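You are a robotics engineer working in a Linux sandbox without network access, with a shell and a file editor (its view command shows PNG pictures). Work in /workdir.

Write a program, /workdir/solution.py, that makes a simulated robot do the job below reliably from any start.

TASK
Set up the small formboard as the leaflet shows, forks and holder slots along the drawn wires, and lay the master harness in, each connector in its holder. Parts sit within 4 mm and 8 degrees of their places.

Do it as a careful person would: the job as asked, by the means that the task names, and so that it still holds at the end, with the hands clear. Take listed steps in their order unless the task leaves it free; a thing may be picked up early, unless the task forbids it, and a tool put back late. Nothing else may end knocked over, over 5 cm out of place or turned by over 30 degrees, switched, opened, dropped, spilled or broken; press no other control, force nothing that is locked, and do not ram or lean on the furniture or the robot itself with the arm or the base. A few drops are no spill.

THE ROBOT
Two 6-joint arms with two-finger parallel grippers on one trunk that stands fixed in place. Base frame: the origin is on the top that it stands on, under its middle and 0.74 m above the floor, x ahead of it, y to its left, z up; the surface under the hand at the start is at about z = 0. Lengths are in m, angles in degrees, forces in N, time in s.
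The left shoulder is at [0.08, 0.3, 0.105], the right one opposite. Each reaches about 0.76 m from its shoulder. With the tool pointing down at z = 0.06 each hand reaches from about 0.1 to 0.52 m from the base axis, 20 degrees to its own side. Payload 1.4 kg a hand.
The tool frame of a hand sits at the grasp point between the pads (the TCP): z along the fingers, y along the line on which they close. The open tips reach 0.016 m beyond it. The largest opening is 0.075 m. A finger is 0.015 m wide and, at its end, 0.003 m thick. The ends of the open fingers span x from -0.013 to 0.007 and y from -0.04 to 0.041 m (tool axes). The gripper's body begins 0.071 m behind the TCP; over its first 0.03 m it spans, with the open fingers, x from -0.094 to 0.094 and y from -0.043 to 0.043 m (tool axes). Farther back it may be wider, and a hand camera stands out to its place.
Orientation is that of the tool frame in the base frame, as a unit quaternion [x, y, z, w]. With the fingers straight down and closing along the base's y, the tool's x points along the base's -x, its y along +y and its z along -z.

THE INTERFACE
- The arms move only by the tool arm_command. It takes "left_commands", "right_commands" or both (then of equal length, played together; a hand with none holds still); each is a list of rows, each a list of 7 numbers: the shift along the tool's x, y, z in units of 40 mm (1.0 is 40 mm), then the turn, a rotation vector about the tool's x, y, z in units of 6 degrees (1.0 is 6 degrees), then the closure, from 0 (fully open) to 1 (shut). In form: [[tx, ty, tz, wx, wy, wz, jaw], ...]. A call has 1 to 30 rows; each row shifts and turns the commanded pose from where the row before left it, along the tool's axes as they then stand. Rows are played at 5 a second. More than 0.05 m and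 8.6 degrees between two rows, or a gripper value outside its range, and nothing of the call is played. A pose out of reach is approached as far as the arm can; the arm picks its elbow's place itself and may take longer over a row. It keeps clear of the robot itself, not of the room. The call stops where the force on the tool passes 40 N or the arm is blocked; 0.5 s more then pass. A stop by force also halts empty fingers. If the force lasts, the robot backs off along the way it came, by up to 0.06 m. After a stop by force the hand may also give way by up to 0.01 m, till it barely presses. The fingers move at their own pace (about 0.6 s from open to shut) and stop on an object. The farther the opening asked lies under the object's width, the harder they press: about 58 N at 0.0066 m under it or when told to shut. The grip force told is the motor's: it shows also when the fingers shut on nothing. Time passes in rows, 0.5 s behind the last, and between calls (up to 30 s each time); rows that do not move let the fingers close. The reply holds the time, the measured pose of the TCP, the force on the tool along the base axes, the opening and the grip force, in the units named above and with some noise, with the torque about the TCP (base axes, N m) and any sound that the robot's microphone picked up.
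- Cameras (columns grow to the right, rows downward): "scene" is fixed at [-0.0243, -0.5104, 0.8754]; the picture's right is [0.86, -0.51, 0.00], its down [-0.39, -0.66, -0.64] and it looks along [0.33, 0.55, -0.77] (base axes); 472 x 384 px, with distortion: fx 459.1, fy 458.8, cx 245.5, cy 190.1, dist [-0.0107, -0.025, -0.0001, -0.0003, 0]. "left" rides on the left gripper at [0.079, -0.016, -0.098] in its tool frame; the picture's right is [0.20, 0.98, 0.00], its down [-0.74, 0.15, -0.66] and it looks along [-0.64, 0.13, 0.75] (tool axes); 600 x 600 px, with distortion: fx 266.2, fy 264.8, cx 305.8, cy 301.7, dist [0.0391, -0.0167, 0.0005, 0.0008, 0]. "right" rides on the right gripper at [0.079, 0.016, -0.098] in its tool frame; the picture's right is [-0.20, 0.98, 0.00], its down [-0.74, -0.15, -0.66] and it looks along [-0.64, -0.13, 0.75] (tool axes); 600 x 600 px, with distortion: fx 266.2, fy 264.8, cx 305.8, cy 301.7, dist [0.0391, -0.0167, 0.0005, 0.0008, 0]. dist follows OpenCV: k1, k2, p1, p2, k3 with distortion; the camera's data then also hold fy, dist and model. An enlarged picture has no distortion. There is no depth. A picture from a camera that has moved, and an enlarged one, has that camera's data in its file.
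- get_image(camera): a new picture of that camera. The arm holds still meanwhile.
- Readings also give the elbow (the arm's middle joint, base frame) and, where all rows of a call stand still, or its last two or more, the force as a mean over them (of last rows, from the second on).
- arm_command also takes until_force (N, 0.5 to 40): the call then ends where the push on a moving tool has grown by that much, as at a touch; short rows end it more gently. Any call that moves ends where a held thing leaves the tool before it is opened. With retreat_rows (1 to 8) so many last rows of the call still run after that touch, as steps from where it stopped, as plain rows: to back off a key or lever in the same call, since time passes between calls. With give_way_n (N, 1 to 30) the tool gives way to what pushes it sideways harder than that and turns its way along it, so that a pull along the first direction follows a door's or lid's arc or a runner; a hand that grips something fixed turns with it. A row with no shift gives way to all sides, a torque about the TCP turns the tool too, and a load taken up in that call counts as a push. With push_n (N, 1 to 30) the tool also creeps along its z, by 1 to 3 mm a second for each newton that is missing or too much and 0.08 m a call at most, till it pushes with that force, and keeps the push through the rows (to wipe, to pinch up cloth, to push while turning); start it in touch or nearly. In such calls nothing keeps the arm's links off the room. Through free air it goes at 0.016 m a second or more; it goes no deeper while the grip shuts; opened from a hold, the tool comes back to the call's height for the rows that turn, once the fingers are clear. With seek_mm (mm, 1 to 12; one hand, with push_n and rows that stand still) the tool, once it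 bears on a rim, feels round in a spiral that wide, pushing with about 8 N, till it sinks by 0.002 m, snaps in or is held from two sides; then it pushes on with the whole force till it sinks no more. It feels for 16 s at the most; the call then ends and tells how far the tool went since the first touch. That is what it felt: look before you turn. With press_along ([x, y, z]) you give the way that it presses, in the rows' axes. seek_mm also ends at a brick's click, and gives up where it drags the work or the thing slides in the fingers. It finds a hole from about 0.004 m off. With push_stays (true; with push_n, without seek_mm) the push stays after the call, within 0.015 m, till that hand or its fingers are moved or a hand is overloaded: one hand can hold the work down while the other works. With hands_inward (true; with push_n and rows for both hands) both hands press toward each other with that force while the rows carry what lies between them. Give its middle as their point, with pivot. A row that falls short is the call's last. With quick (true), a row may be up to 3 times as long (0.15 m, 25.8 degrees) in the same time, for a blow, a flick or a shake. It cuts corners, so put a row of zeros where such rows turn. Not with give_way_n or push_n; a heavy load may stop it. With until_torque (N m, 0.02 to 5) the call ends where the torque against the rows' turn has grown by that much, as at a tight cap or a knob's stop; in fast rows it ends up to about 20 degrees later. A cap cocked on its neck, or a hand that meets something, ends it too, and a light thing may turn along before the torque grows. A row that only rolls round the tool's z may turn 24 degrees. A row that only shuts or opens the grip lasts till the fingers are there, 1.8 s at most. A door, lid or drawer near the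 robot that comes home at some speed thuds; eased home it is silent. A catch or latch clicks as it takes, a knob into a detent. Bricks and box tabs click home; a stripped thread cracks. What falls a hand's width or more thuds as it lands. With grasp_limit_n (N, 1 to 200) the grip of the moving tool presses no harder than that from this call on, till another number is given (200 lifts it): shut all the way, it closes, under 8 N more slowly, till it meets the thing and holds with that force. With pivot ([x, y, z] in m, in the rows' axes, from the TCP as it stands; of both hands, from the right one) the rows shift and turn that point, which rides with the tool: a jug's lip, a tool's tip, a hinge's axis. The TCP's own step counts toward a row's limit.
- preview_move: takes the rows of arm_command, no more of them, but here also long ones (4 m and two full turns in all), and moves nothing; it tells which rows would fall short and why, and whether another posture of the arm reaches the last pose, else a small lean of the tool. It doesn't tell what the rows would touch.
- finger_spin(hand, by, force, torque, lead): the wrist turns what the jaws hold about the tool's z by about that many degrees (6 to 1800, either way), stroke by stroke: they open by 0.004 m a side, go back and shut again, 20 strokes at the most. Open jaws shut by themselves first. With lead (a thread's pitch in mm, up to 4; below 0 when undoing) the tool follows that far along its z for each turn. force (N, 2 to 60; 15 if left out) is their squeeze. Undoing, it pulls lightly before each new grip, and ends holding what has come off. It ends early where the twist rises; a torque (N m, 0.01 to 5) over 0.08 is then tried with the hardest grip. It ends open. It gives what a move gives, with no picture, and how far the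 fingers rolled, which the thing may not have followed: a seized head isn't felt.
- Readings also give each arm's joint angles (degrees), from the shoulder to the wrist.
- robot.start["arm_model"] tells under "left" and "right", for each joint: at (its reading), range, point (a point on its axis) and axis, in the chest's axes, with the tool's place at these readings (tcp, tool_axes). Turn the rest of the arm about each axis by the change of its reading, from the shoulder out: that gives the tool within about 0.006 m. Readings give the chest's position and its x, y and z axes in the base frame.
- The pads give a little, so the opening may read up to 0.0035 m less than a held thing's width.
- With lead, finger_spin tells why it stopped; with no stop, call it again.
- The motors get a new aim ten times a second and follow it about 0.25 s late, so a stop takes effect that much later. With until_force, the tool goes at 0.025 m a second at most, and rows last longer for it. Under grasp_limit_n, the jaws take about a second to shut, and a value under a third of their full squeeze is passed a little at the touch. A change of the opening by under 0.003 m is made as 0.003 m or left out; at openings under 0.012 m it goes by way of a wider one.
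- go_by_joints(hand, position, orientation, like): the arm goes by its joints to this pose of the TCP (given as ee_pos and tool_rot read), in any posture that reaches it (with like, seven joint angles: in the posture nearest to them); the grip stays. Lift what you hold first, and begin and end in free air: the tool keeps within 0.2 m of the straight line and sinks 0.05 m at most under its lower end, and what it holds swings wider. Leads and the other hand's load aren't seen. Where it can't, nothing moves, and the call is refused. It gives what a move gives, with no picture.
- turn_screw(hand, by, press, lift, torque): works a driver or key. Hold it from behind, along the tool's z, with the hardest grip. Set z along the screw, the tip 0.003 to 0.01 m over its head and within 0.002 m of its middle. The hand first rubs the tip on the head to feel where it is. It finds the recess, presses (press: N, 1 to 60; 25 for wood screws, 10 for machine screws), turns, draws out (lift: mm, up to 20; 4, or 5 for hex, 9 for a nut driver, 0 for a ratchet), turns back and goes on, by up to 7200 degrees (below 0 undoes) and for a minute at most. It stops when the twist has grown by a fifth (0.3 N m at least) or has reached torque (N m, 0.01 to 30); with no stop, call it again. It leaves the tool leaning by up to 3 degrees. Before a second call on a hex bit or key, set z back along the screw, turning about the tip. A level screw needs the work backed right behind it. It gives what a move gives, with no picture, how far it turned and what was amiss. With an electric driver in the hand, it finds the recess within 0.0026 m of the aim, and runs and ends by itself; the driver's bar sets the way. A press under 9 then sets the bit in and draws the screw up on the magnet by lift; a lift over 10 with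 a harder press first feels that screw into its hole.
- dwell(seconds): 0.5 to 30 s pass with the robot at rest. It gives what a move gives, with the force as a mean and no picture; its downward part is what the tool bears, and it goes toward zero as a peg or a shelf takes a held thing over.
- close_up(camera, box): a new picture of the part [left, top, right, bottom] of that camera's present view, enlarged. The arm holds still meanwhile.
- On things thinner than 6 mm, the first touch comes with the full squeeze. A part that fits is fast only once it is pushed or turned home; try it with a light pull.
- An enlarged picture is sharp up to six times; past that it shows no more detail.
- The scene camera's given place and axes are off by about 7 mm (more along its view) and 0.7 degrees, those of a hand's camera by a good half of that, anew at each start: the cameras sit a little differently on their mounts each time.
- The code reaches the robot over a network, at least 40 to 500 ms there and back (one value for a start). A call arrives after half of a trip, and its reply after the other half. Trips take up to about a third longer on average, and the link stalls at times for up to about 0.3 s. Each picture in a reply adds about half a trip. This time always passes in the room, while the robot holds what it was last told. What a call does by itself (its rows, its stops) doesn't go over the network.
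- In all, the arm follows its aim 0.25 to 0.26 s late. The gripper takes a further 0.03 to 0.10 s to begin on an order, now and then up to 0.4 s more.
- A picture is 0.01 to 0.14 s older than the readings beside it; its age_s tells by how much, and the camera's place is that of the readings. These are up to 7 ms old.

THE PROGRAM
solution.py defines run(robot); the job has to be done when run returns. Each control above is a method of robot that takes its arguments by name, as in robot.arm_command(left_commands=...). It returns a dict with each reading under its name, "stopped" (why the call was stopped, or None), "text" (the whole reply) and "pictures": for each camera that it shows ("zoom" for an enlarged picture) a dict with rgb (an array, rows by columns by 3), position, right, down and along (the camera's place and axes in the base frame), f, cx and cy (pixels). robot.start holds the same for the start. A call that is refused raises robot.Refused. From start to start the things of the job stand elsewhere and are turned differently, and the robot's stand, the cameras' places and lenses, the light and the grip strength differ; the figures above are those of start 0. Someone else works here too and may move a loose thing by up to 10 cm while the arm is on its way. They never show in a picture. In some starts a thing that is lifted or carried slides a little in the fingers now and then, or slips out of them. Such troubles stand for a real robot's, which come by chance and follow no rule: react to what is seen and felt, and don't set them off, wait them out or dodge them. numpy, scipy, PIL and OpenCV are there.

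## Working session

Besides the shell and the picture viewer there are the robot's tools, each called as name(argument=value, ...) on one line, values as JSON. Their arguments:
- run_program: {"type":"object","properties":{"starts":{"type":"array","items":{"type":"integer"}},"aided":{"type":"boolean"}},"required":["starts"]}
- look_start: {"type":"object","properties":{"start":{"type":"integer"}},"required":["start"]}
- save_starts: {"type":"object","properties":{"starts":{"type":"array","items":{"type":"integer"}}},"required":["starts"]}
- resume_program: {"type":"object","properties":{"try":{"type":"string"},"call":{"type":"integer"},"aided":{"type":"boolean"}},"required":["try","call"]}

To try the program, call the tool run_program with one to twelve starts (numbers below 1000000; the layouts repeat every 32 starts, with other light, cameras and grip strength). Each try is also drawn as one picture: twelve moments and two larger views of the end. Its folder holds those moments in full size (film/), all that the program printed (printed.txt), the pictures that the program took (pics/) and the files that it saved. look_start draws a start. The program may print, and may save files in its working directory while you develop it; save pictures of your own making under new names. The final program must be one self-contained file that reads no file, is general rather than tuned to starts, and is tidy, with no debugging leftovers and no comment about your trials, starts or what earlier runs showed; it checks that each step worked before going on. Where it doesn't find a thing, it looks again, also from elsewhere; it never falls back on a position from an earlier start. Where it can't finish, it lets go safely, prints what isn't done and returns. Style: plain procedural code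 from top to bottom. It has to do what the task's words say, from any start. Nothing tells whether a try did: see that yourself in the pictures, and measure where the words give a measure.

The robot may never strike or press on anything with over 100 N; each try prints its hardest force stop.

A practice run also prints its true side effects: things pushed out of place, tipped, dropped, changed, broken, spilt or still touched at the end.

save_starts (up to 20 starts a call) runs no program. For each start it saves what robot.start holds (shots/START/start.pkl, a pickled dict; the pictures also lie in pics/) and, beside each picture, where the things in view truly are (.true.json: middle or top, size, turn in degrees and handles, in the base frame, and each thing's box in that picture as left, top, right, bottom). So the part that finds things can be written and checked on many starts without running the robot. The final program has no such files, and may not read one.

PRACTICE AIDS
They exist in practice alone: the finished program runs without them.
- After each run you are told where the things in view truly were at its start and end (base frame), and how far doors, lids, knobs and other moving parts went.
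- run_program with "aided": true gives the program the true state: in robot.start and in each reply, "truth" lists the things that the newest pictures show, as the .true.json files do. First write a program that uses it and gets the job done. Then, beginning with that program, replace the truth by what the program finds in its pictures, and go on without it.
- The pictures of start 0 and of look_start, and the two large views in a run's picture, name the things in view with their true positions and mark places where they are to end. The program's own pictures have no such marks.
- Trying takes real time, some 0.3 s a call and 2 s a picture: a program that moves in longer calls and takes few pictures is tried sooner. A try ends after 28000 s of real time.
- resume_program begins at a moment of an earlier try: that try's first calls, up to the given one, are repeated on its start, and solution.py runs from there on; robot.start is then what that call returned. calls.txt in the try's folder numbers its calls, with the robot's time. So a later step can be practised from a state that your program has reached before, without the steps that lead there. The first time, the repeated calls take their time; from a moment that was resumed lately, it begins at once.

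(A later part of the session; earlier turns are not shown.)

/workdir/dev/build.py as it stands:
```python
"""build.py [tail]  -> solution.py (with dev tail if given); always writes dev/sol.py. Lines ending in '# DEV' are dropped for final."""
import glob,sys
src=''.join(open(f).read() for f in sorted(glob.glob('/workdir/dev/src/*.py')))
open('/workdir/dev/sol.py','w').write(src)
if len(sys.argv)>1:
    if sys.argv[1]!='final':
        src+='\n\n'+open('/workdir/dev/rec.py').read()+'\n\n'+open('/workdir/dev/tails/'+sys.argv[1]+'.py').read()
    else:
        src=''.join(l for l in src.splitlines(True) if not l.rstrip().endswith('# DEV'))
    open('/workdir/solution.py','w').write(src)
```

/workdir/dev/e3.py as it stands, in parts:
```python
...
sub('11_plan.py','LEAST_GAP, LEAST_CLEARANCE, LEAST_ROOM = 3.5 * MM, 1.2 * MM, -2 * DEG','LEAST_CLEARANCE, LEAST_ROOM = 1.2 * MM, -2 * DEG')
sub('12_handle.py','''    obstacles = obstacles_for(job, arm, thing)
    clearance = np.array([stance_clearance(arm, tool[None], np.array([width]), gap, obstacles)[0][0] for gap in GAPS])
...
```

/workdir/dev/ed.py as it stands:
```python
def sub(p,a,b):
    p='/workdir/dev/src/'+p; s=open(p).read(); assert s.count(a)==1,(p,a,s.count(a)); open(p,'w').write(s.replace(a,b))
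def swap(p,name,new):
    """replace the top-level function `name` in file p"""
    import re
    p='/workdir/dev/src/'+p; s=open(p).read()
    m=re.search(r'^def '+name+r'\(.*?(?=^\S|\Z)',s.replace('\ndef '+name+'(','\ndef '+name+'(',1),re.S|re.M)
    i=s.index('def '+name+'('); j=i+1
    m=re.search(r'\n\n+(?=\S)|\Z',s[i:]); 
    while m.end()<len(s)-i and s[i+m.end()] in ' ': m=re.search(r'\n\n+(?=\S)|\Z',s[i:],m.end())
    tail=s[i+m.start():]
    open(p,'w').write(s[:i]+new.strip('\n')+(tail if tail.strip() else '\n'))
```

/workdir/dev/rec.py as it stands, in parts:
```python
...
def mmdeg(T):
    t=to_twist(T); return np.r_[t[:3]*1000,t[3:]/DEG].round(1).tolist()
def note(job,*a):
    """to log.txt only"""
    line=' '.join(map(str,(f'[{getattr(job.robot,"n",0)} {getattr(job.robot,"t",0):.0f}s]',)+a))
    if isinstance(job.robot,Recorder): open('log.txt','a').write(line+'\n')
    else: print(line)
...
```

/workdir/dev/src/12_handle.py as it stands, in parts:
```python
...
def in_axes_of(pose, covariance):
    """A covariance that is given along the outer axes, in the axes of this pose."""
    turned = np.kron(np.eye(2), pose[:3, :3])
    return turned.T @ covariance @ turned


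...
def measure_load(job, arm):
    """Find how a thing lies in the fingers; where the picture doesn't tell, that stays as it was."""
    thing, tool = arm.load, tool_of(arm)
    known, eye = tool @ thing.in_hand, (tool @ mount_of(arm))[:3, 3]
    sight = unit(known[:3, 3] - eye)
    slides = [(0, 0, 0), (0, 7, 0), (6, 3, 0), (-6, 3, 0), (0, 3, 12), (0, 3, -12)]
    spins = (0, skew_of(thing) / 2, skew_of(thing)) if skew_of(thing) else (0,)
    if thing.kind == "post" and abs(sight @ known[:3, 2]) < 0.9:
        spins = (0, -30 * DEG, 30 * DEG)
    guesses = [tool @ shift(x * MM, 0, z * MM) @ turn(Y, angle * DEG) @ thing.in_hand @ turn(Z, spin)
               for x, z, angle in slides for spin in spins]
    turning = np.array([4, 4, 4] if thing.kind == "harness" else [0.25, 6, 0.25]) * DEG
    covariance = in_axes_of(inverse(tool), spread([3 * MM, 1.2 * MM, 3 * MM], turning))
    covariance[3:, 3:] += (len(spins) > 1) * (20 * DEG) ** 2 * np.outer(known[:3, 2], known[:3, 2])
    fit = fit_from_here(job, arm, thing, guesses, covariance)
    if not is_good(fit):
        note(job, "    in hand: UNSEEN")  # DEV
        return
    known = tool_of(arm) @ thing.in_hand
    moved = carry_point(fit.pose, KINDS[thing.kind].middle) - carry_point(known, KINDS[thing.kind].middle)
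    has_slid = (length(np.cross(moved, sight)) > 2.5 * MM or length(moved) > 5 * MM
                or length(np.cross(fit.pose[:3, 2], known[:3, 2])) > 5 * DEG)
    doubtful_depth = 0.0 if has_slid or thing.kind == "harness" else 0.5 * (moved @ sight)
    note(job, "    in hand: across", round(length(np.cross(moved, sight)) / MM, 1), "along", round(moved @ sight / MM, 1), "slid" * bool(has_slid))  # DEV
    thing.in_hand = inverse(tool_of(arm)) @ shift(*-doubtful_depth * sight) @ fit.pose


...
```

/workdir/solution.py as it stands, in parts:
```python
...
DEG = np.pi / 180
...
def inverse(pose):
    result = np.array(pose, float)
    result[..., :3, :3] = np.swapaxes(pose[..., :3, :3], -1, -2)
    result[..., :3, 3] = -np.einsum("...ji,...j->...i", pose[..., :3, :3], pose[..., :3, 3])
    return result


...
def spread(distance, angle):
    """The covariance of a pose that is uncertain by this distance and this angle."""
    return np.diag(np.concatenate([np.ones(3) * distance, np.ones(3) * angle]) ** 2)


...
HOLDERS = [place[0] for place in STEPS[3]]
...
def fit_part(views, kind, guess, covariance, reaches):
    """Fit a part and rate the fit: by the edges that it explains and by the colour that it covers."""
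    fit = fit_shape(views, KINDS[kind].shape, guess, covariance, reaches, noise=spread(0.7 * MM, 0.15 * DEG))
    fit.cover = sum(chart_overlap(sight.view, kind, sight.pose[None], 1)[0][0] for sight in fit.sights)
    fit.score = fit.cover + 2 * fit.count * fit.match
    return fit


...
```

```bash
cd /workdir/dev; cat > /tmp/e.py <<'EOF'
from ed import *
sub('12_handle.py','''        note(job, "    in hand: UNSEEN")  # DEV
        return
''','''        note(job, "    in hand: UNSEEN")  # DEV
        return
    if thing.kind in HOLDERS:
        covariance += in_axes_of(inverse(tool), spread(0, np.array([2, 0, 2]) * DEG))
        cocked = fit_part([fit.sights[0].view], thing.kind, fit.pose, in_axes_of(fit.pose, covariance), (9, 6, 4, 3, 2))
        note(job, "    cocked", round(fit.match, 2), round(cocked.match, 2), mmdeg(inverse(fit.pose) @ cocked.pose))  # DEV
        fit = cocked if cocked.match > fit.match + 0.08 else fit
''')
EOF
python3 /tmp/e.py; grep -n "cocked" src/12_handle.py; python3 build.py askew; python3 -c "import ast;ast.parse(open('/workdir/solution.py').read())"; cat rec.py | head -80; ls /workdir/runs | tail -20; df -h /workdir | tail -1; du -sh /workdir/runs
```

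```text
# ---- dev only: recording and replay
import pickle, os, time, sys, json, glob, traceback
class Recorder:
    def __init__(self, robot):
        self.robot=robot; self.start=robot.start; self.Refused=robot.Refused; self.n=0; self.truth=robot.start.get('truth')
        self.alltruth=list(self.truth or []); self.f=open('rec.pkl','wb'); pickle.dump(dict(robot.start),self.f); self.t=0; self.cpu=time.process_time()
    def __getattr__(self,name):
        def call(**k):
            self.n+=1
            try: r=getattr(self.robot,name)(**k)
            except self.Refused as e:
                pickle.dump((name,k,str(e)),self.f); self.f.flush(); raise
            light=dict(r); self.t=r.get('t',self.t)
            if r.get('truth') is not None: self.truth=r['truth']; self.alltruth+=r['truth']
            light['pictures']={c:{**p,'rgb':None} for c,p in r.get('pictures',{}).items()}
            pickle.dump((name,k,light),self.f); self.f.flush()
            return r
        return call
class EndOfLog(BaseException): pass
class Replay:
    class Refused(Exception): pass
    def __init__(self,folder,strict=False,stop=None):
        self.folder=folder; self.log=[]; self.n=0; self.t=0; self.strict=strict; self.stop=stop; self.drift=False
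        with open(folder+'/rec.pkl','rb') as f:
            self.start=pickle.load(f)
            while True:
                try: self.log.append(pickle.load(f))
                except Exception: break
        self.truth=self.start.get('truth')
    def reply(self,n):
        r=self.log[n-1][2]
        if isinstance(r,str): raise self.Refused(r)
        r=dict(r); r['pictures']={c:{**p,'rgb':cv2.imread(f'{self.folder}/pics/{n:03d}_{c}.png')[...,::-1].copy()} for c,p in r['pictures'].items()}
        return r
    def __getattr__(self,name):
        def call(**k):
            if self.n>=len(self.log) or self.n==self.stop: raise EndOfLog()
            self.n+=1; nm,kk,r=self.log[self.n-1]
            if nm!=name or set(kk)!=set(k): print('replay diverged at',self.n,nm,name); raise EndOfLog()
            if kk!=k and not self.drift: self.drift=True; print('replay: arguments differ from call',self.n)
            r=self.reply(self.n); self.t=r.get('t',self.t)
            if r.get('truth') is not None: self.truth=r['truth']
            return r
        return call
def save_job(job,name):
    robot=job.robot; job.robot=None; pickle.dump(job,open(name,'wb')); job.robot=robot
def say(job,*a):
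    print(f'[{job.robot.n} {job.robot.t:.0f}s]',*a,flush=True)
def mmdeg(T):
    t=to_twist(T); return np.r_[t[:3]*1000,t[3:]/DEG].round(1).tolist()
def note(job,*a):
    """to log.txt only"""
    line=' '.join(map(str,(f'[{getattr(job.robot,"n",0)} {getattr(job.robot,"t",0):.0f}s]',)+a))
    if isinstance(job.robot,Recorder): open('log.txt','a').write(line+'\n')
    else: print(line)
def keep(job,name,**k):
    """save light data of one vision step for offline work"""
    if isinstance(job.robot,Recorder):
        robot,pics=job.robot,job.pictures; job.robot=None; job.pictures=[]
        os.makedirs('k',exist_ok=True); pickle.dump(Record(job=job,**k),open(f'k/{robot.n:04d}_{name}.pkl','wb')); job.robot,job.pictures=robot,pics
def describe(job,m):
    T=m.thing.pose@m.grasp; S=stop_poses(job,[m.stop])[0]; U=S@m.grasp
    tl=lambda T:round(np.degrees(np.arccos(np.clip(-T[2,2],-1,1)))*(-1 if T[2,0]>0 else 1))
    return f"{m.thing.kind} {np.round(m.thing.pose[:3,3],3)} t{np.degrees(np.arccos(m.thing.pose[2,2].clip(-1,1))):.0f} {m.arm.side[0]} w{m.width*1000:.0f} tool {tl(T)}>{tl(U)} -> {m.stop.plate} {np.round(m.stop.pose[:2,3]*1000).astype(int)} {heading(m.stop.pose)/DEG:.0f} c{m.cost:.1f}"
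def state(job,arm,goal):
    d=tool_of(arm)[:3,3]-goal[:3,3]; r=job.reply
    extra=[l for l in r['text'].splitlines() if not l.startswith(('t:','left_','right_','chest','left joints allow','right joints allow','stops so far'))]
    return f"off {np.round(d*1000,1)} ang {pose_gap(tool_of(arm),goal)[1]/DEG:.1f} F {r[arm.side+'_force']} w {r[arm.side+'_width']} {extra or ''}"
016_start23
016_start24
016_start7
016_start8
016_start9
017_start16
017_start17
017_start25
017_start26
017_start27
017_start28
017_start29
017_start7
018_start17
019_start17
020_start17
020_start25
020_start28
020_start30
020_start31
/dev/vda        252G   16G   66G  20% /
14G	/workdir/runsTraceback (most recent call last):
  File "/tmp/e.py", line 1, in <module>
    from ed import *
ModuleNotFoundError: No module named 'ed'
```

```bash
cd /workdir/runs; for d in $(ls -d 01[5-9]_* 020_*); do echo -n "$d: "; grep -c "" $d/log.txt | tr '\n' ' '; grep -h "table" $d/log.txt | head -0; python3 - <<EOF
import pickle,sys
sys.path.insert(0,'/workdir/dev')
try:
    import re
    L=open('/workdir/runs/$d/log.txt').read().splitlines()
    print([l[:70] for l in L if 'end cpu' in l])
except Exception as e: print(e)
EOF
done; sed -n 1,40p 020_start17/log.txt | cut -c1-170
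```

```text
015_start17: [Errno 2] No such file or directory: '/workdir/runs/015_start17/log.txt'
016_start10: 403 []
016_start12: 421 []
016_start22: 432 []
016_start23: 467 []
016_start24: 391 []
016_start7: 157 []
016_start8: 390 []
016_start9: 430 []
017_start16: 459 []
017_start17: 384 []
017_start25: 404 []
017_start26: 437 []
017_start27: 397 []
017_start28: 189 []
017_start29: 447 []
017_start7: 495 []
018_start17: [Errno 2] No such file or directory: '/workdir/runs/018_start17/log.txt'
019_start17: [Errno 2] No such file or directory: '/workdir/runs/019_start17/log.txt'
020_start17: 381 []
020_start25: 396 []
020_start28: 398 []
020_start30: 479 []
020_start31: 445 []
[97 250s] harness [0.77] [279.6, 574.8, 9.1, 0.0, 0.1, -11.9] 569.8
[157 460s] fork [ 0.128 -0.095  0.014] t0 l w23 tool 10>10 -> board [-115    0] 0 c0.4
[160 484s]     fit 0.76 | 0.76 259 400 [0.2, 0.6, -0.2, 0.1, -0.0, 0.1]
[160 484s]   gap 0.008 16.0
[164 490s]     fit 0.76 | 0.76 255 407 [-1.0, 0.5, -0.3, -0.1, -0.1, -0.1]
[164 490s]   above 337 0.76 1.1
[168 496s]   down off [ 0.3 -1.5  1. ] ang 0.5 F [0.7, 2.1, -0.7] w 0.0391 
[169 498s]   shut off [-0.5 -0.6  1.7] ang 0.2 F [-1.1, 1.0, 0.0] w 0.0224 
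[171 502s]   lifted off [-0.5 -0.1 -0.1] ang 0.3 F [0.1, -0.5, -2.2] w 0.022 
[172 502s]     fit 0.71 0.71 0.71 0.71 0.71 0.71 | 0.71 240 234 [0.1, 0.0, -1.6, 0.5, -0.2, -0.1]
[172 502s]     in hand: across 1.2 along 1.7 
[172 502s]   fork [ 0.128 -0.094  0.014] t0 l w23 tool 10>10 -> board [-115    0] 0 c0.0
[176 516s]     plate 0.97 518 [-1.0, 0.3, 0.3, 0.1, -0.0, 0.1]
[177 516s]     fit 0.67 0.67 0.30 0.67 0.67 0.67 | 0.67 226 207 [-0.5, -0.1, -0.7, 0.1, -0.1, -0.1]
[177 516s]     in hand: across 0.1 along 0.9 
[179 520s]   entry off [ 0.3 -0.1 -0.5] ang 0.2 F [-0.9, 1.0, -0.6] w 0.022 
[180 523s]   lowered off [-0.5  0.1 -0.3] ang 0.1 F [0.9, -0.6, 4.3] w 0.022 
[181 525s]   pressed [0. 0. 0.] {} off [-0.8  0.1 -0.7] ang 0.1 F [0.8, 1.3, 10.4] w 0.022 
[182 526s]   eased off [ 0.5 -0.5  0.6] ang 0.1 F [1.4, 0.3, 1.0] w 0.022 
[183 528s]   opened 0.008 off [ 0.6 -0.6  0.5] ang 0.1 F [0.8, 0.4, 0.3] w 0.0391 
[186 532s]     plate 0.96 557 [0.3, 0.3, 0.7, 0.0, -0.0, -0.1]
[187 532s]     fit 0.70 0.69 0.67 0.38 0.36 0.32 | 0.7 207 146 [-0.1, -0.2, -0.4, -0.3, 0.0, 0.2]
[187 532s]     seated within 0.5
[187 532s] fork [ 0.25  -0.25   0.014] t0 r w23 tool 30>30 -> board [112   0] 0 c0.6
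[190 549s]     fit 0.78 | 0.78 263 454 [-1.6, -0.5, 0.1, 0.0, 0.4, 0.4]
[190 549s]   gap 0.008 15.1
[194 555s]     fit 0.76 | 0.76 265 432 [0.4, 0.2, 0.2, 0.0, 0.0, -0.1]
[194 555s]   above 348 0.76 0.5
[198 562s]   down off [-0.2 -1.1 -0.3] ang 0.4 F [0.4, 0.0, 0.0] w 0.0391 
[199 563s]   shut off [ 0.  -0.5  0.1] ang 0.6 F [0.2, -0.2, 0.2] w 0.022 
[201 567s]   lifted off [1.2 1.  1. ] ang 0.3 F [-1.5, 0.9, -1.5] w 0.022 
[202 567s]     fit 0.66 0.66 0.38 0.66 0.66 0.67 | 0.66 224 242 [-0.1, -0.5, 0.1, 0.3, -0.7, -0.1]
[202 567s]     in hand: across 1.0 along -0.7 
[202 567s]   fork [ 0.25  -0.248  0.014] t0 r w23 tool 31>31 -> board [112   0] 0 c0.0
[205 574s]     plate 0.87 597 [-1.3, -0.9, -0.7, -0.0, 0.2, 0.1]
[206 574s]     fit 0.66 0.65 0.26 0.65 0.65 0.65 | 0.66 220 157 [0.9, -0.7, -0.7, 0.1, 0.4, -0.1]
[206 574s]     in hand: across 0.1 along -0.4 
[210 581s]   entry off [ 0.3 -0.6 -1.2] ang 0.1 F [2.0, 1.7, 0.7] w 0.022 
[211 584s]   lowered off [-0.2 -0.5 -0.2] ang 0.3 F [-0.1, -1.1, 0.9] w 0.022 
[212 586s]   pressed [0. 0. 0.] {} off [-0.4 -1.  -2.3] ang 0.2 F [0.7, -1.8, 10.1] w 0.022 grep: 015_start17/log.txt: No such file or directory
grep: 015_start17/log.txt: No such file or directory
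grep: 018_start17/log.txt: No such file or directory
grep: 018_start17/log.txt: No such file or directory
grep: 019_start17/log.txt: No such file or directory
grep: 019_start17/log.txt: No such file or directory
```

```bash
cd /workdir/dev; PYTHONPATH=/workdir/dev python3 /tmp/e.py; grep -n "cocked" src/12_handle.py; python3 build.py askew; cd ../runs; for d in $(ls -d 01[0-9]_* 020_*); do [ -f $d/log.txt ] && echo "$d free-standing: $(grep -E '^\[[0-9]+ [0-9]+s\] (fork|green|red|white|orange|yellow) .* 0\.014\] t0' $d/log.txt | wc -l) lying: $(grep -E '^\[[0-9]+ [0-9]+s\] (fork|post|green|red|white|orange|yellow) .*\] t[1-9]' $d/log.txt | wc -l)"; done
```

```text
61:        cocked = fit_part([fit.sights[0].view], thing.kind, fit.pose, in_axes_of(fit.pose, covariance), (9, 6, 4, 3, 2))
62:        note(job, "    cocked", round(fit.match, 2), round(cocked.match, 2), mmdeg(inverse(fit.pose) @ cocked.pose))  # DEV
63:        fit = cocked if cocked.match > fit.match + 0.08 else fit
010_start1 free-standing: 7 lying: 0
010_start3 free-standing: 13 lying: 0
011_start1 free-standing: 12 lying: 0
011_start14 free-standing: 9 lying: 7
011_start3 free-standing: 12 lying: 1
011_start6 free-standing: 5 lying: 1
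012_start0 free-standing: 13 lying: 2
012_start11 free-standing: 10 lying: 3
012_start13 free-standing: 11 lying: 1
012_start15 free-standing: 11 lying: 2
012_start2 free-standing: 12 lying: 1
012_start4 free-standing: 8 lying: 0
012_start6 free-standing: 8 lying: 5
013_start16 free-standing: 5 lying: 10
013_start17 free-standing: 29 lying: 0
013_start18 free-standing: 10 lying: 3
013_start19 free-standing: 9 lying: 9
013_start20 free-standing: 13 lying: 3
013_start21 free-standing: 10 lying: 5
013_start4 free-standing: 9 lying: 6
013_start5 free-standing: 9 lying: 4
016_start10 free-standing: 11 lying: 2
016_start12 free-standing: 12 lying: 0
016_start22 free-standing: 11 lying: 3
016_start23 free-standing: 11 lying: 3
016_start24 free-standing: 8 lying: 4
016_start7 free-standing: 6 lying: 0
016_start8 free-standing: 12 lying: 0
016_start9 free-standing: 10 lying: 2
017_start16 free-standing: 9 lying: 4
017_start17 free-standing: 64 lying: 3
017_start25 free-standing: 10 lying: 3
017_start26 free-standing: 8 lying: 5
017_start27 free-standing: 10 lying: 1
017_start28 free-standing: 8 lying: 0
017_start29 free-standing: 9 lying: 2
017_start7 free-standing: 12 lying: 4
020_start17 free-standing: 13 lying: 2
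020_start25 free-standing: 13 lying: 1
020_start28 free-standing: 10 lying: 2
020_start30 free-standing: 9 lying: 4
020_start31 free-standing: 12 lying: 0
```

run_program(starts=[3,8,12,25], aided=true)

```text
start 3: the program ran to its end; ended at 1455 s after 741 calls; force stops 0; side effects: none; picture: runs/021_start3/film.png
truly, at the start (base frame, m): routing fork middle [0.105, -0.108, 0.027], turned -54.0 degrees; routing fork middle [0.181, -0.268, 0.027], turned -21.0 degrees; routing fork middle [0.138, -0.048, 0.027], turned 18.0 degrees; routing fork middle [0.616, -0.046, 0.027], turned 72.0 degrees; routing fork middle [0.17, 0.041, 0.027], turned -165.0 degrees; routing fork middle [0.132, -0.151, 0.027], turned 12.0 degrees; routing fork middle [0.57, -0.11, 0.027], turned 77.0 degrees; corner post middle [0.133, 0.101, 0.027], turned 145.0 degrees; connector holder middle [0.32, -0.284, 0.02], turned 117.0 degrees; connector holder middle [0.475, -0.289, 0.02], turned -61.0 degrees; connector holder middle [0.354, -0.022, 0.02], turned 177.0 degrees; connector holder middle [0.476, 0.141, 0.02], turned 18.0 degrees; connector holder middle [0.431, -0.025, 0.02], turned 9.0 degrees; master harness middle [0.39, 0.613, 0.009], turned 76.0 degrees; fixture block middle [0.35, -0.135, 0.011], turned -90.0 degrees; leaflet middle [0.629, 0.2, 0.133], turned -90.0 degrees
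truly, at the end (base frame, m): routing fork middle [0.33, 0.315, 0.039], turned -90.0 degrees; routing fork middle [0.368, 0.27, 0.039], turned -180.0 degrees; routing fork middle [0.33, 0.235, 0.039], turned -90.0 degrees; routing fork middle [0.26, 0.255, 0.039], turned 90.0 degrees; routing fork middle [0.33, 0.17, 0.039], turned 90.0 degrees; routing fork middle [0.33, 0.088, 0.039], turned 91.0 degrees; routing fork middle [0.4, 0.092, 0.039], turned 90.0 degrees; corner post middle [0.274, 0.214, 0.039], turned -90.0 degrees; corner post middle [0.386, 0.126, 0.039], turned 0.0 degrees; connector holder middle [0.33, 0.36, 0.032], turned 90.0 degrees; connector holder middle [0.41, 0.27, 0.032], turned 0.0 degrees; connector holder middle [0.26, 0.305, 0.032], turned 90.0 degrees; connector holder middle [0.4, 0.045, 0.032], turned -90.0 degrees; master harness middle [0.336, 0.199, 0.045], turned -90.0 degrees; fixture block middle [0.35, -0.138, 0.011], turned -90.0 degrees
[157 425s] missing [] 121.326017736
The formboard is set up and the harness is laid in.
[741 1455s] end cpu 306 {'LOST': 1, 'SETBACK': 0, 'SEARCH': 1, 'STUCK': 0, 'UNSEEN': 1, 'slid': 5, 'seek_mm': 1, 'SHIFTED': 0}

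start 8: the program ran to its end; ended at 1667 s after 734 calls; force stops 0; side effects: none; picture: runs/021_start8/film.png
truly, at the start (base frame, m): routing fork middle [0.421, -0.018, 0.027], turned -127.0 degrees; routing fork middle [0.478, -0.273, 0.027], turned 147.0 degrees; routing fork middle [0.101, 0.045, 0.027], turned -43.0 degrees; routing fork middle [0.162, -0.039, 0.027], turned -42.0 degrees; routing fork middle [0.262, -0.288, 0.027], turned -97.0 degrees; routing fork middle [0.112, 0.148, 0.027], turned -157.0 degrees; routing fork middle [0.359, -0.332, 0.027], turned -151.0 degrees; corner post middle [0.087, -0.012, 0.027], turned 85.0 degrees; corner post middle [0.17, -0.079, 0.027], turned 158.0 degrees; connector holder middle [0.606, -0.107, 0.02], turned -26.0 degrees; connector holder middle [0.538, -0.167, 0.02], turned -86.0 degrees; connector holder middle [0.055, -0.089, 0.02], turned -161.0 degrees; connector holder middle [0.338, -0.276, 0.02], turned -129.0 degrees; connector holder middle [0.477, 0.064, 0.02], turned -81.0 degrees; master harness middle [0.433, 0.582, 0.009], turned -2.0 degrees; fixture block middle [0.35, -0.135, 0.011], turned -90.0 degrees
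truly, at the end (base frame, m): routing fork middle [0.4, 0.092, 0.039], turned -90.0 degrees; routing fork middle [0.33, 0.235, 0.039], turned -91.0 degrees; routing fork middle [0.33, 0.315, 0.039], turned 90.0 degrees; routing fork middle [0.368, 0.27, 0.039], turned 0.0 degrees; routing fork middle [0.33, 0.088, 0.039], turned -90.0 degrees; routing fork middle [0.26, 0.255, 0.039], turned -90.0 degrees; routing fork middle [0.33, 0.17, 0.039], turned -90.0 degrees; corner post middle [0.386, 0.126, 0.039], turned -180.0 degrees; corner post middle [0.307, 0.223, 0.033], turned -100.0 degrees; connector holder middle [0.33, 0.36, 0.032], turned 90.0 degrees; connector holder middle [0.33, 0.04, 0.032], turned -90.0 degrees; connector holder middle [0.41, 0.27, 0.032], turned 0.0 degrees; connector holder middle [0.26, 0.305, 0.032], turned 90.0 degrees; connector holder middle [0.4, 0.045, 0.032], turned -90.0 degrees; master harness middle [0.338, 0.2, 0.045], turned -90.0 degrees; fixture block middle [0.35, -0.135, 0.011], turned -90.0 degrees
[162 477s] missing [] 117.403202269
The formboard is set up and the harness is laid in.
[734 1667s] end cpu 304 {'LOST': 1, 'SETBACK': 0, 'SEARCH': 1, 'STUCK': 0, 'UNSEEN': 0, 'slid': 4, 'seek_mm': 1, 'SHIFTED': 0}

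start 12: the program ran to its end; ended at 1353 s after 678 calls; force stops 0; side effects: none; picture: runs/021_start12/film.png
truly, at the start (base frame, m): routing fork middle [0.489, 0.039, 0.027], turned -179.0 degrees; routing fork middle [0.306, -0.28, 0.027], turned -101.0 degrees; routing fork middle [0.421, -0.019, 0.027], turned 46.0 degrees; routing fork middle [0.544, -0.145, 0.027], turned -21.0 degrees; routing fork middle [0.35, -0.296, 0.027], turned 148.0 degrees; routing fork middle [0.139, -0.261, 0.027], turned 138.0 degrees; routing fork middle [0.568, -0.212, 0.027], turned 60.0 degrees; corner post middle [0.643, -0.091, 0.027], turned 44.0 degrees; corner post middle [0.247, -0.316, 0.027], turned -4.0 degrees; connector holder middle [0.087, 0.063, 0.02], turned -138.0 degrees; connector holder middle [0.592, -0.08, 0.02], turned -153.0 degrees; connector holder middle [0.13, -0.131, 0.02], turned 127.0 degrees; connector holder middle [0.083, -0.031, 0.02], turned 71.0 degrees; connector holder middle [0.239, -0.024, 0.02], turned 167.0 degrees; master harness middle [0.316, 0.616, 0.009], turned -93.0 degrees; fixture block middle [0.35, -0.135, 0.011], turned -90.0 degrees
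truly, at the end (base frame, m): routing fork middle [0.368, 0.27, 0.039], turned 180.0 degrees; routing fork middle [0.33, 0.088, 0.039], turned -90.0 degrees; routing fork middle [0.33, 0.315, 0.039], turned 90.0 degrees; routing fork middle [0.33, 0.17, 0.039], turned 90.0 degrees; routing fork middle [0.33, 0.235, 0.039], turned -90.0 degrees; routing fork middle [0.26, 0.255, 0.039], turned -90.0 degrees; routing fork middle [0.4, 0.092, 0.039], turned 90.0 degrees; corner post middle [0.386, 0.126, 0.039], turned 0.0 degrees; corner post middle [0.274, 0.214, 0.039], turned 0.0 degrees; connector holder middle [0.33, 0.36, 0.032], turned 89.0 degrees; connector holder middle [0.33, 0.04, 0.032], turned -89.0 degrees; connector holder middle [0.41, 0.27, 0.032], turned 0.0 degrees; connector holder middle [0.26, 0.305, 0.032], turned 90.0 degrees; connector holder middle [0.4, 0.045, 0.032], turned -91.0 degrees; master harness middle [0.336, 0.2, 0.045], turned -90.0 degrees; fixture block middle [0.35, -0.135, 0.011], turned -90.0 degrees
[154 412s] missing [] 114.348783835
The formboard is set up and the harness is laid in.
[678 1353s] end cpu 256 {'LOST': 1, 'SETBACK': 0, 'SEARCH': 1, 'STUCK': 0, 'UNSEEN': 0, 'slid': 2, 'seek_mm': 1, 'SHIFTED': 0}

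start 25: the program ran to its end; ended at 1370 s after 677 calls; force stops 0; side effects: none; picture: runs/021_start25/film.png
truly, at the start (base frame, m): routing fork middle [0.129, -0.044, 0.027], turned 45.0 degrees; routing fork middle [0.23, -0.278, 0.027], turned -140.0 degrees; routing fork middle [0.328, -0.3, 0.027], turned 142.0 degrees; routing fork middle [0.537, -0.015, 0.027], turned -4.0 degrees; routing fork middle [0.102, -0.089, 0.027], turned 173.0 degrees; routing fork middle [0.52, -0.205, 0.027], turned 92.0 degrees; corner post middle [0.562, -0.062, 0.027], turned 61.0 degrees; corner post middle [0.275, -0.264, 0.027], turned 9.0 degrees; connector holder middle [0.478, 0.221, 0.02], turned -47.0 degrees; connector holder middle [0.242, -0.024, 0.02], turned 169.0 degrees; connector holder middle [0.465, -0.269, 0.02], turned -30.0 degrees; connector holder middle [0.482, 0.104, 0.02], turned -111.0 degrees; master harness middle [0.305, 0.585, 0.009], turned 163.0 degrees; fixture block middle [0.35, -0.135, 0.011], turned -90.0 degrees; leaflet middle [0.624, 0.291, 0.133], turned -89.0 degrees
truly, at the end (base frame, m): routing fork middle [0.33, 0.235, 0.039], turned -90.0 degrees; routing fork middle [0.368, 0.27, 0.039], turned -180.0 degrees; routing fork middle [0.33, 0.17, 0.039], turned -90.0 degrees; routing fork middle [0.4, 0.092, 0.039], turned -90.0 degrees; routing fork middle [0.26, 0.255, 0.039], turned 90.0 degrees; routing fork middle [0.33, 0.315, 0.039], turned -90.0 degrees; routing fork middle [0.33, 0.088, 0.039], turned 90.0 degrees; corner post middle [0.386, 0.126, 0.039], turned 90.0 degrees; corner post middle [0.274, 0.214, 0.039], turned 90.0 degrees; connector holder middle [0.33, 0.36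, 0.032], turned 90.0 degrees; connector holder middle [0.33, 0.04, 0.032], turned -90.0 degrees; connector holder middle [0.41, 0.27, 0.032], turned 0.0 degrees; connector holder middle [0.26, 0.305, 0.032], turned 90.0 degrees; connector holder middle [0.4, 0.045, 0.032], turned -90.0 degrees; master harness middle [0.335, 0.199, 0.045], turned -90.0 degrees; fixture block middle [0.35, -0.137, 0.011], turned -89.0 degrees
[167 430s] missing [] 115.934772439
The formboard is set up and the harness is laid in.
[677 1370s] end cpu 272 {'LOST': 1, 'SETBACK': 0, 'SEARCH': 1, 'STUCK': 0, 'UNSEEN': 0, 'slid': 1, 'seek_mm': 0, 'SHIFTED': 0}
```

```bash
cd /workdir/runs/021_start8; grep -n "post" log.txt | cut -c1-200; awk '/\] post /{f=1} f{print; n++} n>75{exit}' log.txt | cut -c1-220
```

```text
194:[403 980s] post [ 0.171 -0.075  0.014] t0 l w15 tool 0>0 -> board [-14 -56] -90 c0.3
205:[419 1025s]   post [ 0.171 -0.075  0.014] t0 l w15 tool -1>-1 -> board [-14 -56] -90 c0.0
218:[436 1060s] post [ 0.088 -0.008  0.014] t0 l w15 tool 10>10 -> board [74 56] -90 c0.4
229:[451 1093s]   post [ 0.088 -0.009  0.014] t0 l w15 tool 10>10 -> board [74 56] -90 c0.0
[403 980s] post [ 0.171 -0.075  0.014] t0 l w15 tool 0>0 -> board [-14 -56] -90 c0.3
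[405 1003s]     fit 0.66 | 0.66 103 172 [-0.4, 0.3, 0.1, 0.1, -0.1, -0.3]
[405 1003s]   gap 0.008 15.4
[411 1012s]     fit 0.75 | 0.75 117 216 [0.3, -0.3, 0.2, -0.1, 0.0, -0.1]
[411 1012s]   above 155 0.75 0.5
[415 1019s]   down off [-0.1 -0.2 -0.3] ang 0.3 F [-0.4, 0.5, -0.3] w 0.0315 
[416 1021s]   shut off [-0.5 -0.1 -0.4] ang 0.2 F [0.3, -1.4, -0.1] w 0.0137 
[418 1025s]   lifted off [ 0.6 -1.2  1.4] ang 0.2 F [0.0, 0.7, -1.0] w 0.0137 
[419 1025s]     fit 0.31 0.35 0.32 0.45 0.42 0.43 | 0.45 59 150 [-3.9, -2.8, -8.5, -0.3, 1.4, 4.4]
[419 1025s]     in hand: across 2.3 along 9.2 slid
[419 1025s]     skew 0 -> 0
[419 1025s]   post [ 0.171 -0.075  0.014] t0 l w15 tool -1>-1 -> board [-14 -56] -90 c0.0
[423 1040s]     plate 0.93 607 [0.0, 0.5, 0.4, 0.2, -0.1, -0.1]
[424 1040s]     fit 0.42 0.37 0.38 0.32 0.33 0.29 | 0.42 57 153 [-1.1, -0.6, -2.4, 0.2, -1.1, -5.1]
[424 1040s]     in hand: across 0.3 along 2.9 
[424 1040s]     skew 0 -> 0
[428 1048s]   entry off [ 0.1 -0.4 -0.7] ang 0.3 F [-0.1, 0.4, -0.4] w 0.0137 
[429 1051s]   lowered off [-1.6  0.   3.2] ang 0.2 F [-0.2, 0.6, 0.4] w 0.0137 ["stopped in row 12 (left hand): the force on the tool changed by as much as was asked; the commanded pose now lies on the row's line, as far
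[430 1053s]   pressed [0. 0. 0.] {} off [-1.7 -0.1  2.9] ang 0.2 F [2.3, -0.1, 8.1] w 0.0137 
[431 1054s]   eased off [-0.1 -0.   0.3] ang 0.0 F [-0.9, 1.2, 1.3] w 0.0137 
[432 1056s]   opened 0.008 off [0.4 0.6 0.5] ang 0.0 F [-1.7, 0.8, -1.1] w 0.0306 
[435 1060s]     plate 0.95 797 [-0.2, -0.8, 0.6, 0.1, -0.0, 0.1]
[436 1060s]     fit 0.38 0.40 0.40 0.21 0.20 0.19 | 0.38 49 71 [0.1, 0.1, -0.2, 0.2, 0.5, -0.0]
[436 1060s]     seated within 0.5
[436 1060s] post [ 0.088 -0.008  0.014] t0 l w15 tool 10>10 -> board [74 56] -90 c0.4
[438 1073s]     fit 0.74 | 0.74 106 216 [-0.4, -0.8, 0.1, -0.0, 0.3, -0.1]
[438 1073s]   gap 0.008 12.1
[443 1080s]     fit 0.86 | 0.86 124 242 [-0.3, 0.7, 0.2, -0.0, -0.0, -0.3]
[443 1080s]   above 144 0.86 0.8
[447 1087s]   down off [ 0.  -0.3  0.1] ang 0.2 F [-0.1, 0.4, -0.5] w 0.0313 
[448 1089s]   shut off [ 0.  -0.6  0.5] ang 0.2 F [-0.1, 0.1, 0.2] w 0.0137 
[450 1093s]   lifted off [-1.2  0.4 -1.5] ang 0.3 F [0.6, 0.4, -0.8] w 0.0137 
[451 1093s]     fit 0.63 0.47 0.63 0.38 0.39 0.37 | 0.63 90 203 [0.5, -0.1, -0.1, 0.0, 0.1, 0.4]
[451 1093s]     in hand: across 0.8 along -0.1 
[451 1093s]     skew 0 -> 0
[451 1093s]   post [ 0.088 -0.009  0.014] t0 l w15 tool 10>10 -> board [74 56] -90 c0.0
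[454 1102s]     plate 0.97 587 [-0.6, 0.1, -0.1, 0.0, -0.1, 0.1]
[455 1102s]     fit 0.63 0.52 0.55 0.40 0.36 0.45 | 0.63 90 208 [0.1, -0.0, -0.0, 0.0, -0.1, -0.7]
[455 1102s]     in hand: across 0.0 along -0.0 
[455 1102s]     skew 0 -> 0
[459 1110s]   entry off [ 0.2 -0.7  0.2] ang 0.4 F [-1.7, -0.5, 0.1] w 0.0137 
[460 1113s]   lowered off [ 0.4  0.1 -0.7] ang 0.2 F [-1.2, -0.4, 1.9] w 0.0137 
[461 1115s]   pressed [0. 0. 0.] {} off [ 0.1  0.4 -1.7] ang 0.3 F [2.4, -0.6, 11.6] w 0.0137 
[462 1116s]   eased off [0.4 0.4 0.9] ang 0.1 F [-1.5, -1.1, 2.2] w 0.0137 
[463 1118s]   opened 0.008 off [ 0.4 -0.  -0.1] ang 0.3 F [-1.2, 0.0, -0.4] w 0.0307 
[466 1122s]     plate 0.95 650 [0.0, 0.4, -0.1, 0.1, -0.1, 0.0]
[467 1122s]     fit 0.80 0.82 0.82 0.39 0.34 0.33 | 0.8 99 117 [0.0, -0.0, 0.1, -0.0, 0.2, -0.0]
[467 1122s]     seated within 0.2
[467 1122s] green [ 0.056 -0.086  0.014] t0 l w41 tool 10>10 -> board [-70  80] -90 c5.9
[469 1132s]     fit 0.73 | 0.73 369 1094 [0.9, 0.1, -0.0, 0.1, -0.1, -0.2]
[469 1132s]   gap 0.0055 4.0
[474 1140s]     fit 0.77 | 0.77 450 1044 [-0.7, 0.0, 0.0, -0.0, -0.0, -0.1]
[474 1140s]   above 585 0.77 0.7
[478 1147s]   down off [0.  0.4 0.2] ang 0.2 F [0.3, 0.4, 0.8] w 0.052 
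[479 1148s]   shut off [-0.3  0.4  0.3] ang 0.1 F [0.3, -0.4, 1.7] w 0.0326 
[481 1152s]   lifted off [ 0.1  2.8 -1.6] ang 0.4 F [0.1, -1.0, -0.3] w 0.0325 
[482 1152s]     fit 0.52 0.68 0.65 0.70 0.68 0.65 | 0.73 329 865 [0.6, 0.1, -0.3, -1.6, 2.7, 15.5]
[482 1152s]     cocked 0.73 0.74 [0.4, -0.3, 0.1, -0.3, -0.0, 0.1]
[482 1152s]     in hand: across 2.3 along -0.9 
[482 1152s]     skew 15 -> 0
[482 1152s]   green [ 0.056 -0.085  0.014] t0 l w34 tool 7>7 -> board [-70  80] -90 c0.1
[486 1166s]     plate 0.95 296 [-0.7, 0.2, -0.5, 0.1, -0.2, 0.0]
[487 1166s]     fit 0.65 0.65 0.28 0.42 0.65 0.65 | 0.65 291 603 [0.7, -0.2, 0.5, 0.0, 0.0, -0.2]
[487 1166s]     cocked 0.65 0.66 [0.0, 0.0, 0.0, 0.2, 0.0, -0.3]
[487 1166s]     in hand: across 0.4 along -0.8 
[487 1166s]     skew 0 -> 0
[489 1170s]   entry off [ 0.2 -0.3 -0.4] ang 0.1 F [-1.0, 1.0, -0.5] w 0.0322 
[490 1174s]   lowered off [ 0.6  0.1 -0.8] ang 0.2 F [0.2, -0.4, 1.9] w 0.0322 
[491 1176s]   pressed [0. 0. 0.] {} off [ 0.2 -0.1 -1.4] ang 0.3 F [-0.4, -0.2, 8.5] w 0.0322 
[492 1177s]   eased off [ 0.1 -0.3  0.3] ang 0.1 F [-1.4, -0.3, 2.6] w 0.0322 
[493 1179s]   opened 0.008 off [ 0.2 -0.7 -0.2] ang 0.3 F [-1.8, -0.1, -0.7] w 0.0503 
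[496 1183s]     plate 0.88 367 [-0.4, 0.7, -0.1, 0.1, -0.1, -0.1]
[497 1183s]     fit 0.80 0.80 0.70 0.39 0.41 0.37 | 0.8 372 193 [-0.1, -0.1, -0.0, -0.1, 0.1, -0.5]
[497 1183s]     seated within 0.3
[497 1183s] orange [ 0.539 -0.164  0.014] t0 r w41 tool 40>40 -> board [160   0] 180 c5.8
[500 1194s]     fit 0.73 | 0.73 404 901 [1.7, 0.1, 0.3, -0.1, 0.1, 0.2]
```

View /workdir/runs/021_start8/film.png

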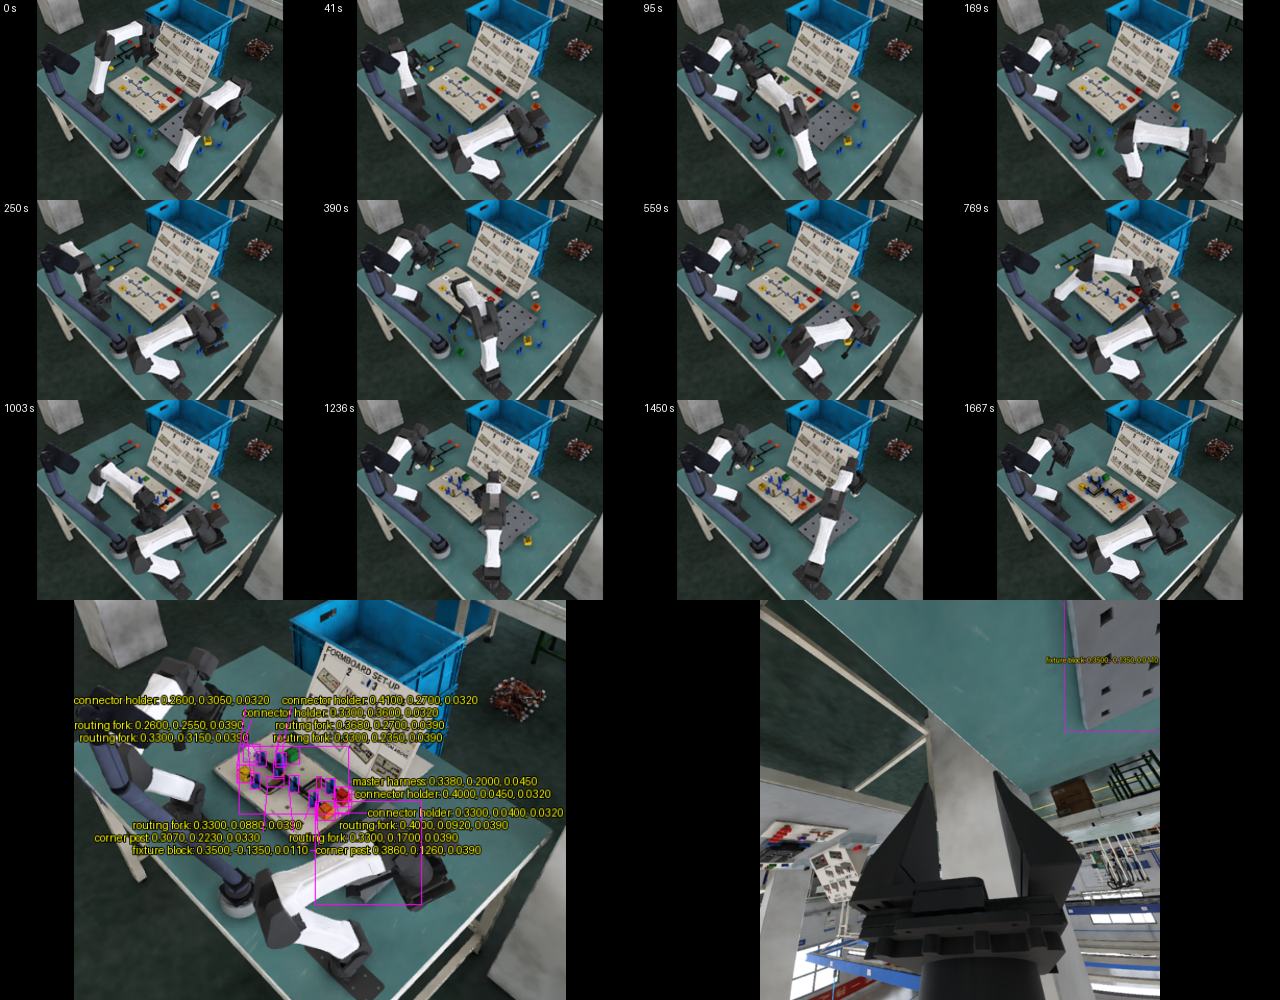

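```bash
cd /workdir/dev; cat kview.py; python3 kview.py 021_start8 411 419 424 436 435 451 467; ls v | head
```

```text
exec(open('/workdir/dev/dbg.py').read())
def truth_at(R,n):
    return R.log[n-1][2].get('truth') or []
def kload(run,n): return pickle.load(open(glob.glob(f'/workdir/runs/{run}/k/{n:04d}_*.pkl')[0],'rb'))
def true_frame(job,y=None):
    """matrix from my frame to the true frame, by the board (true x 0.33, yaw -90)"""
    y=min((0.2,0.1,0.15,0.25,0.05,0.0,0.3),key=lambda v:abs(v-job.board[1,3])) if y is None else y
    return shift(0.33,y,0.026)@turn(Z,-90*DEG)@inverse(job.board)
if __name__=='__main__':
    ims=[];labels=[];Rs={}
    for a in sys.argv[1:]:
        if 'start' in a: run=a; R=Rs.setdefault(run,Replay('/workdir/runs/'+run)); continue
        n=int(a); k=kload(run,n); shape=KINDS[k.thing.kind].shape if hasattr(k,'thing') else (BOARD if k.plate=='board' else BLOCK)
        im=draw_shape(k.picture,shape,k.guesses[0],col=(255,0,255)) if hasattr(k,'guesses') else None
        ims.append(draw_shape(k.picture,shape,k.pose,im))
        P=true_frame(k.job)@k.pose
        near=sorted(truth_at(R,n),key=lambda t:length(np.array(t['centre'])-P[:3,3]))[:1]
        labels.append(f"{n} tilt {np.degrees(np.arccos(k.pose[2,2])):.1f} "+''.join(f"true {t.get('tilt')} yaw {t['yaw']}/{heading(P)/DEG:.1f}" for t in near))
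        print(labels[-1],near and near[0]['centre'],P[:3,3].round(4))
    show(ims,3,500,labels)
411 tilt 0.0 true 0 yaw 158.0/-21.8 [0.17, -0.079, 0.027] [ 0.1695 -0.0786  0.0146]
419 tilt 1.5 true 0 yaw 158.0/-17.1 [0.17, -0.081, 0.1] [ 0.1652 -0.0806  0.0793]
424 tilt 1.4 true 2 yaw -5.0/174.7 [0.269, 0.214, 0.076] [0.2739 0.2156 0.0523]
436 tilt 0.6 true 0 yaw 1.0/-179.9 [0.267, 0.211, 0.053] [0.274  0.2147 0.0264]
435 tilt 0.1 true 0 yaw -90.0/-89.9 [0.33, 0.17, 0.039] [0.3302 0.2009 0.0266]
451 tilt 0.7 true 0 yaw 85.0/85.2 [0.086, -0.007, 0.097] [ 0.0865 -0.0068  0.0849]
467 tilt 0.2 true 0 yaw -180.0/-180.0 [0.386, 0.126, 0.039] [0.3859 0.1256 0.026 ]
fork.png
holder.png
hover.png
leaf.png
load.png
m.png
post.png
scatter.png
scenes0.png
scenes12.png
```

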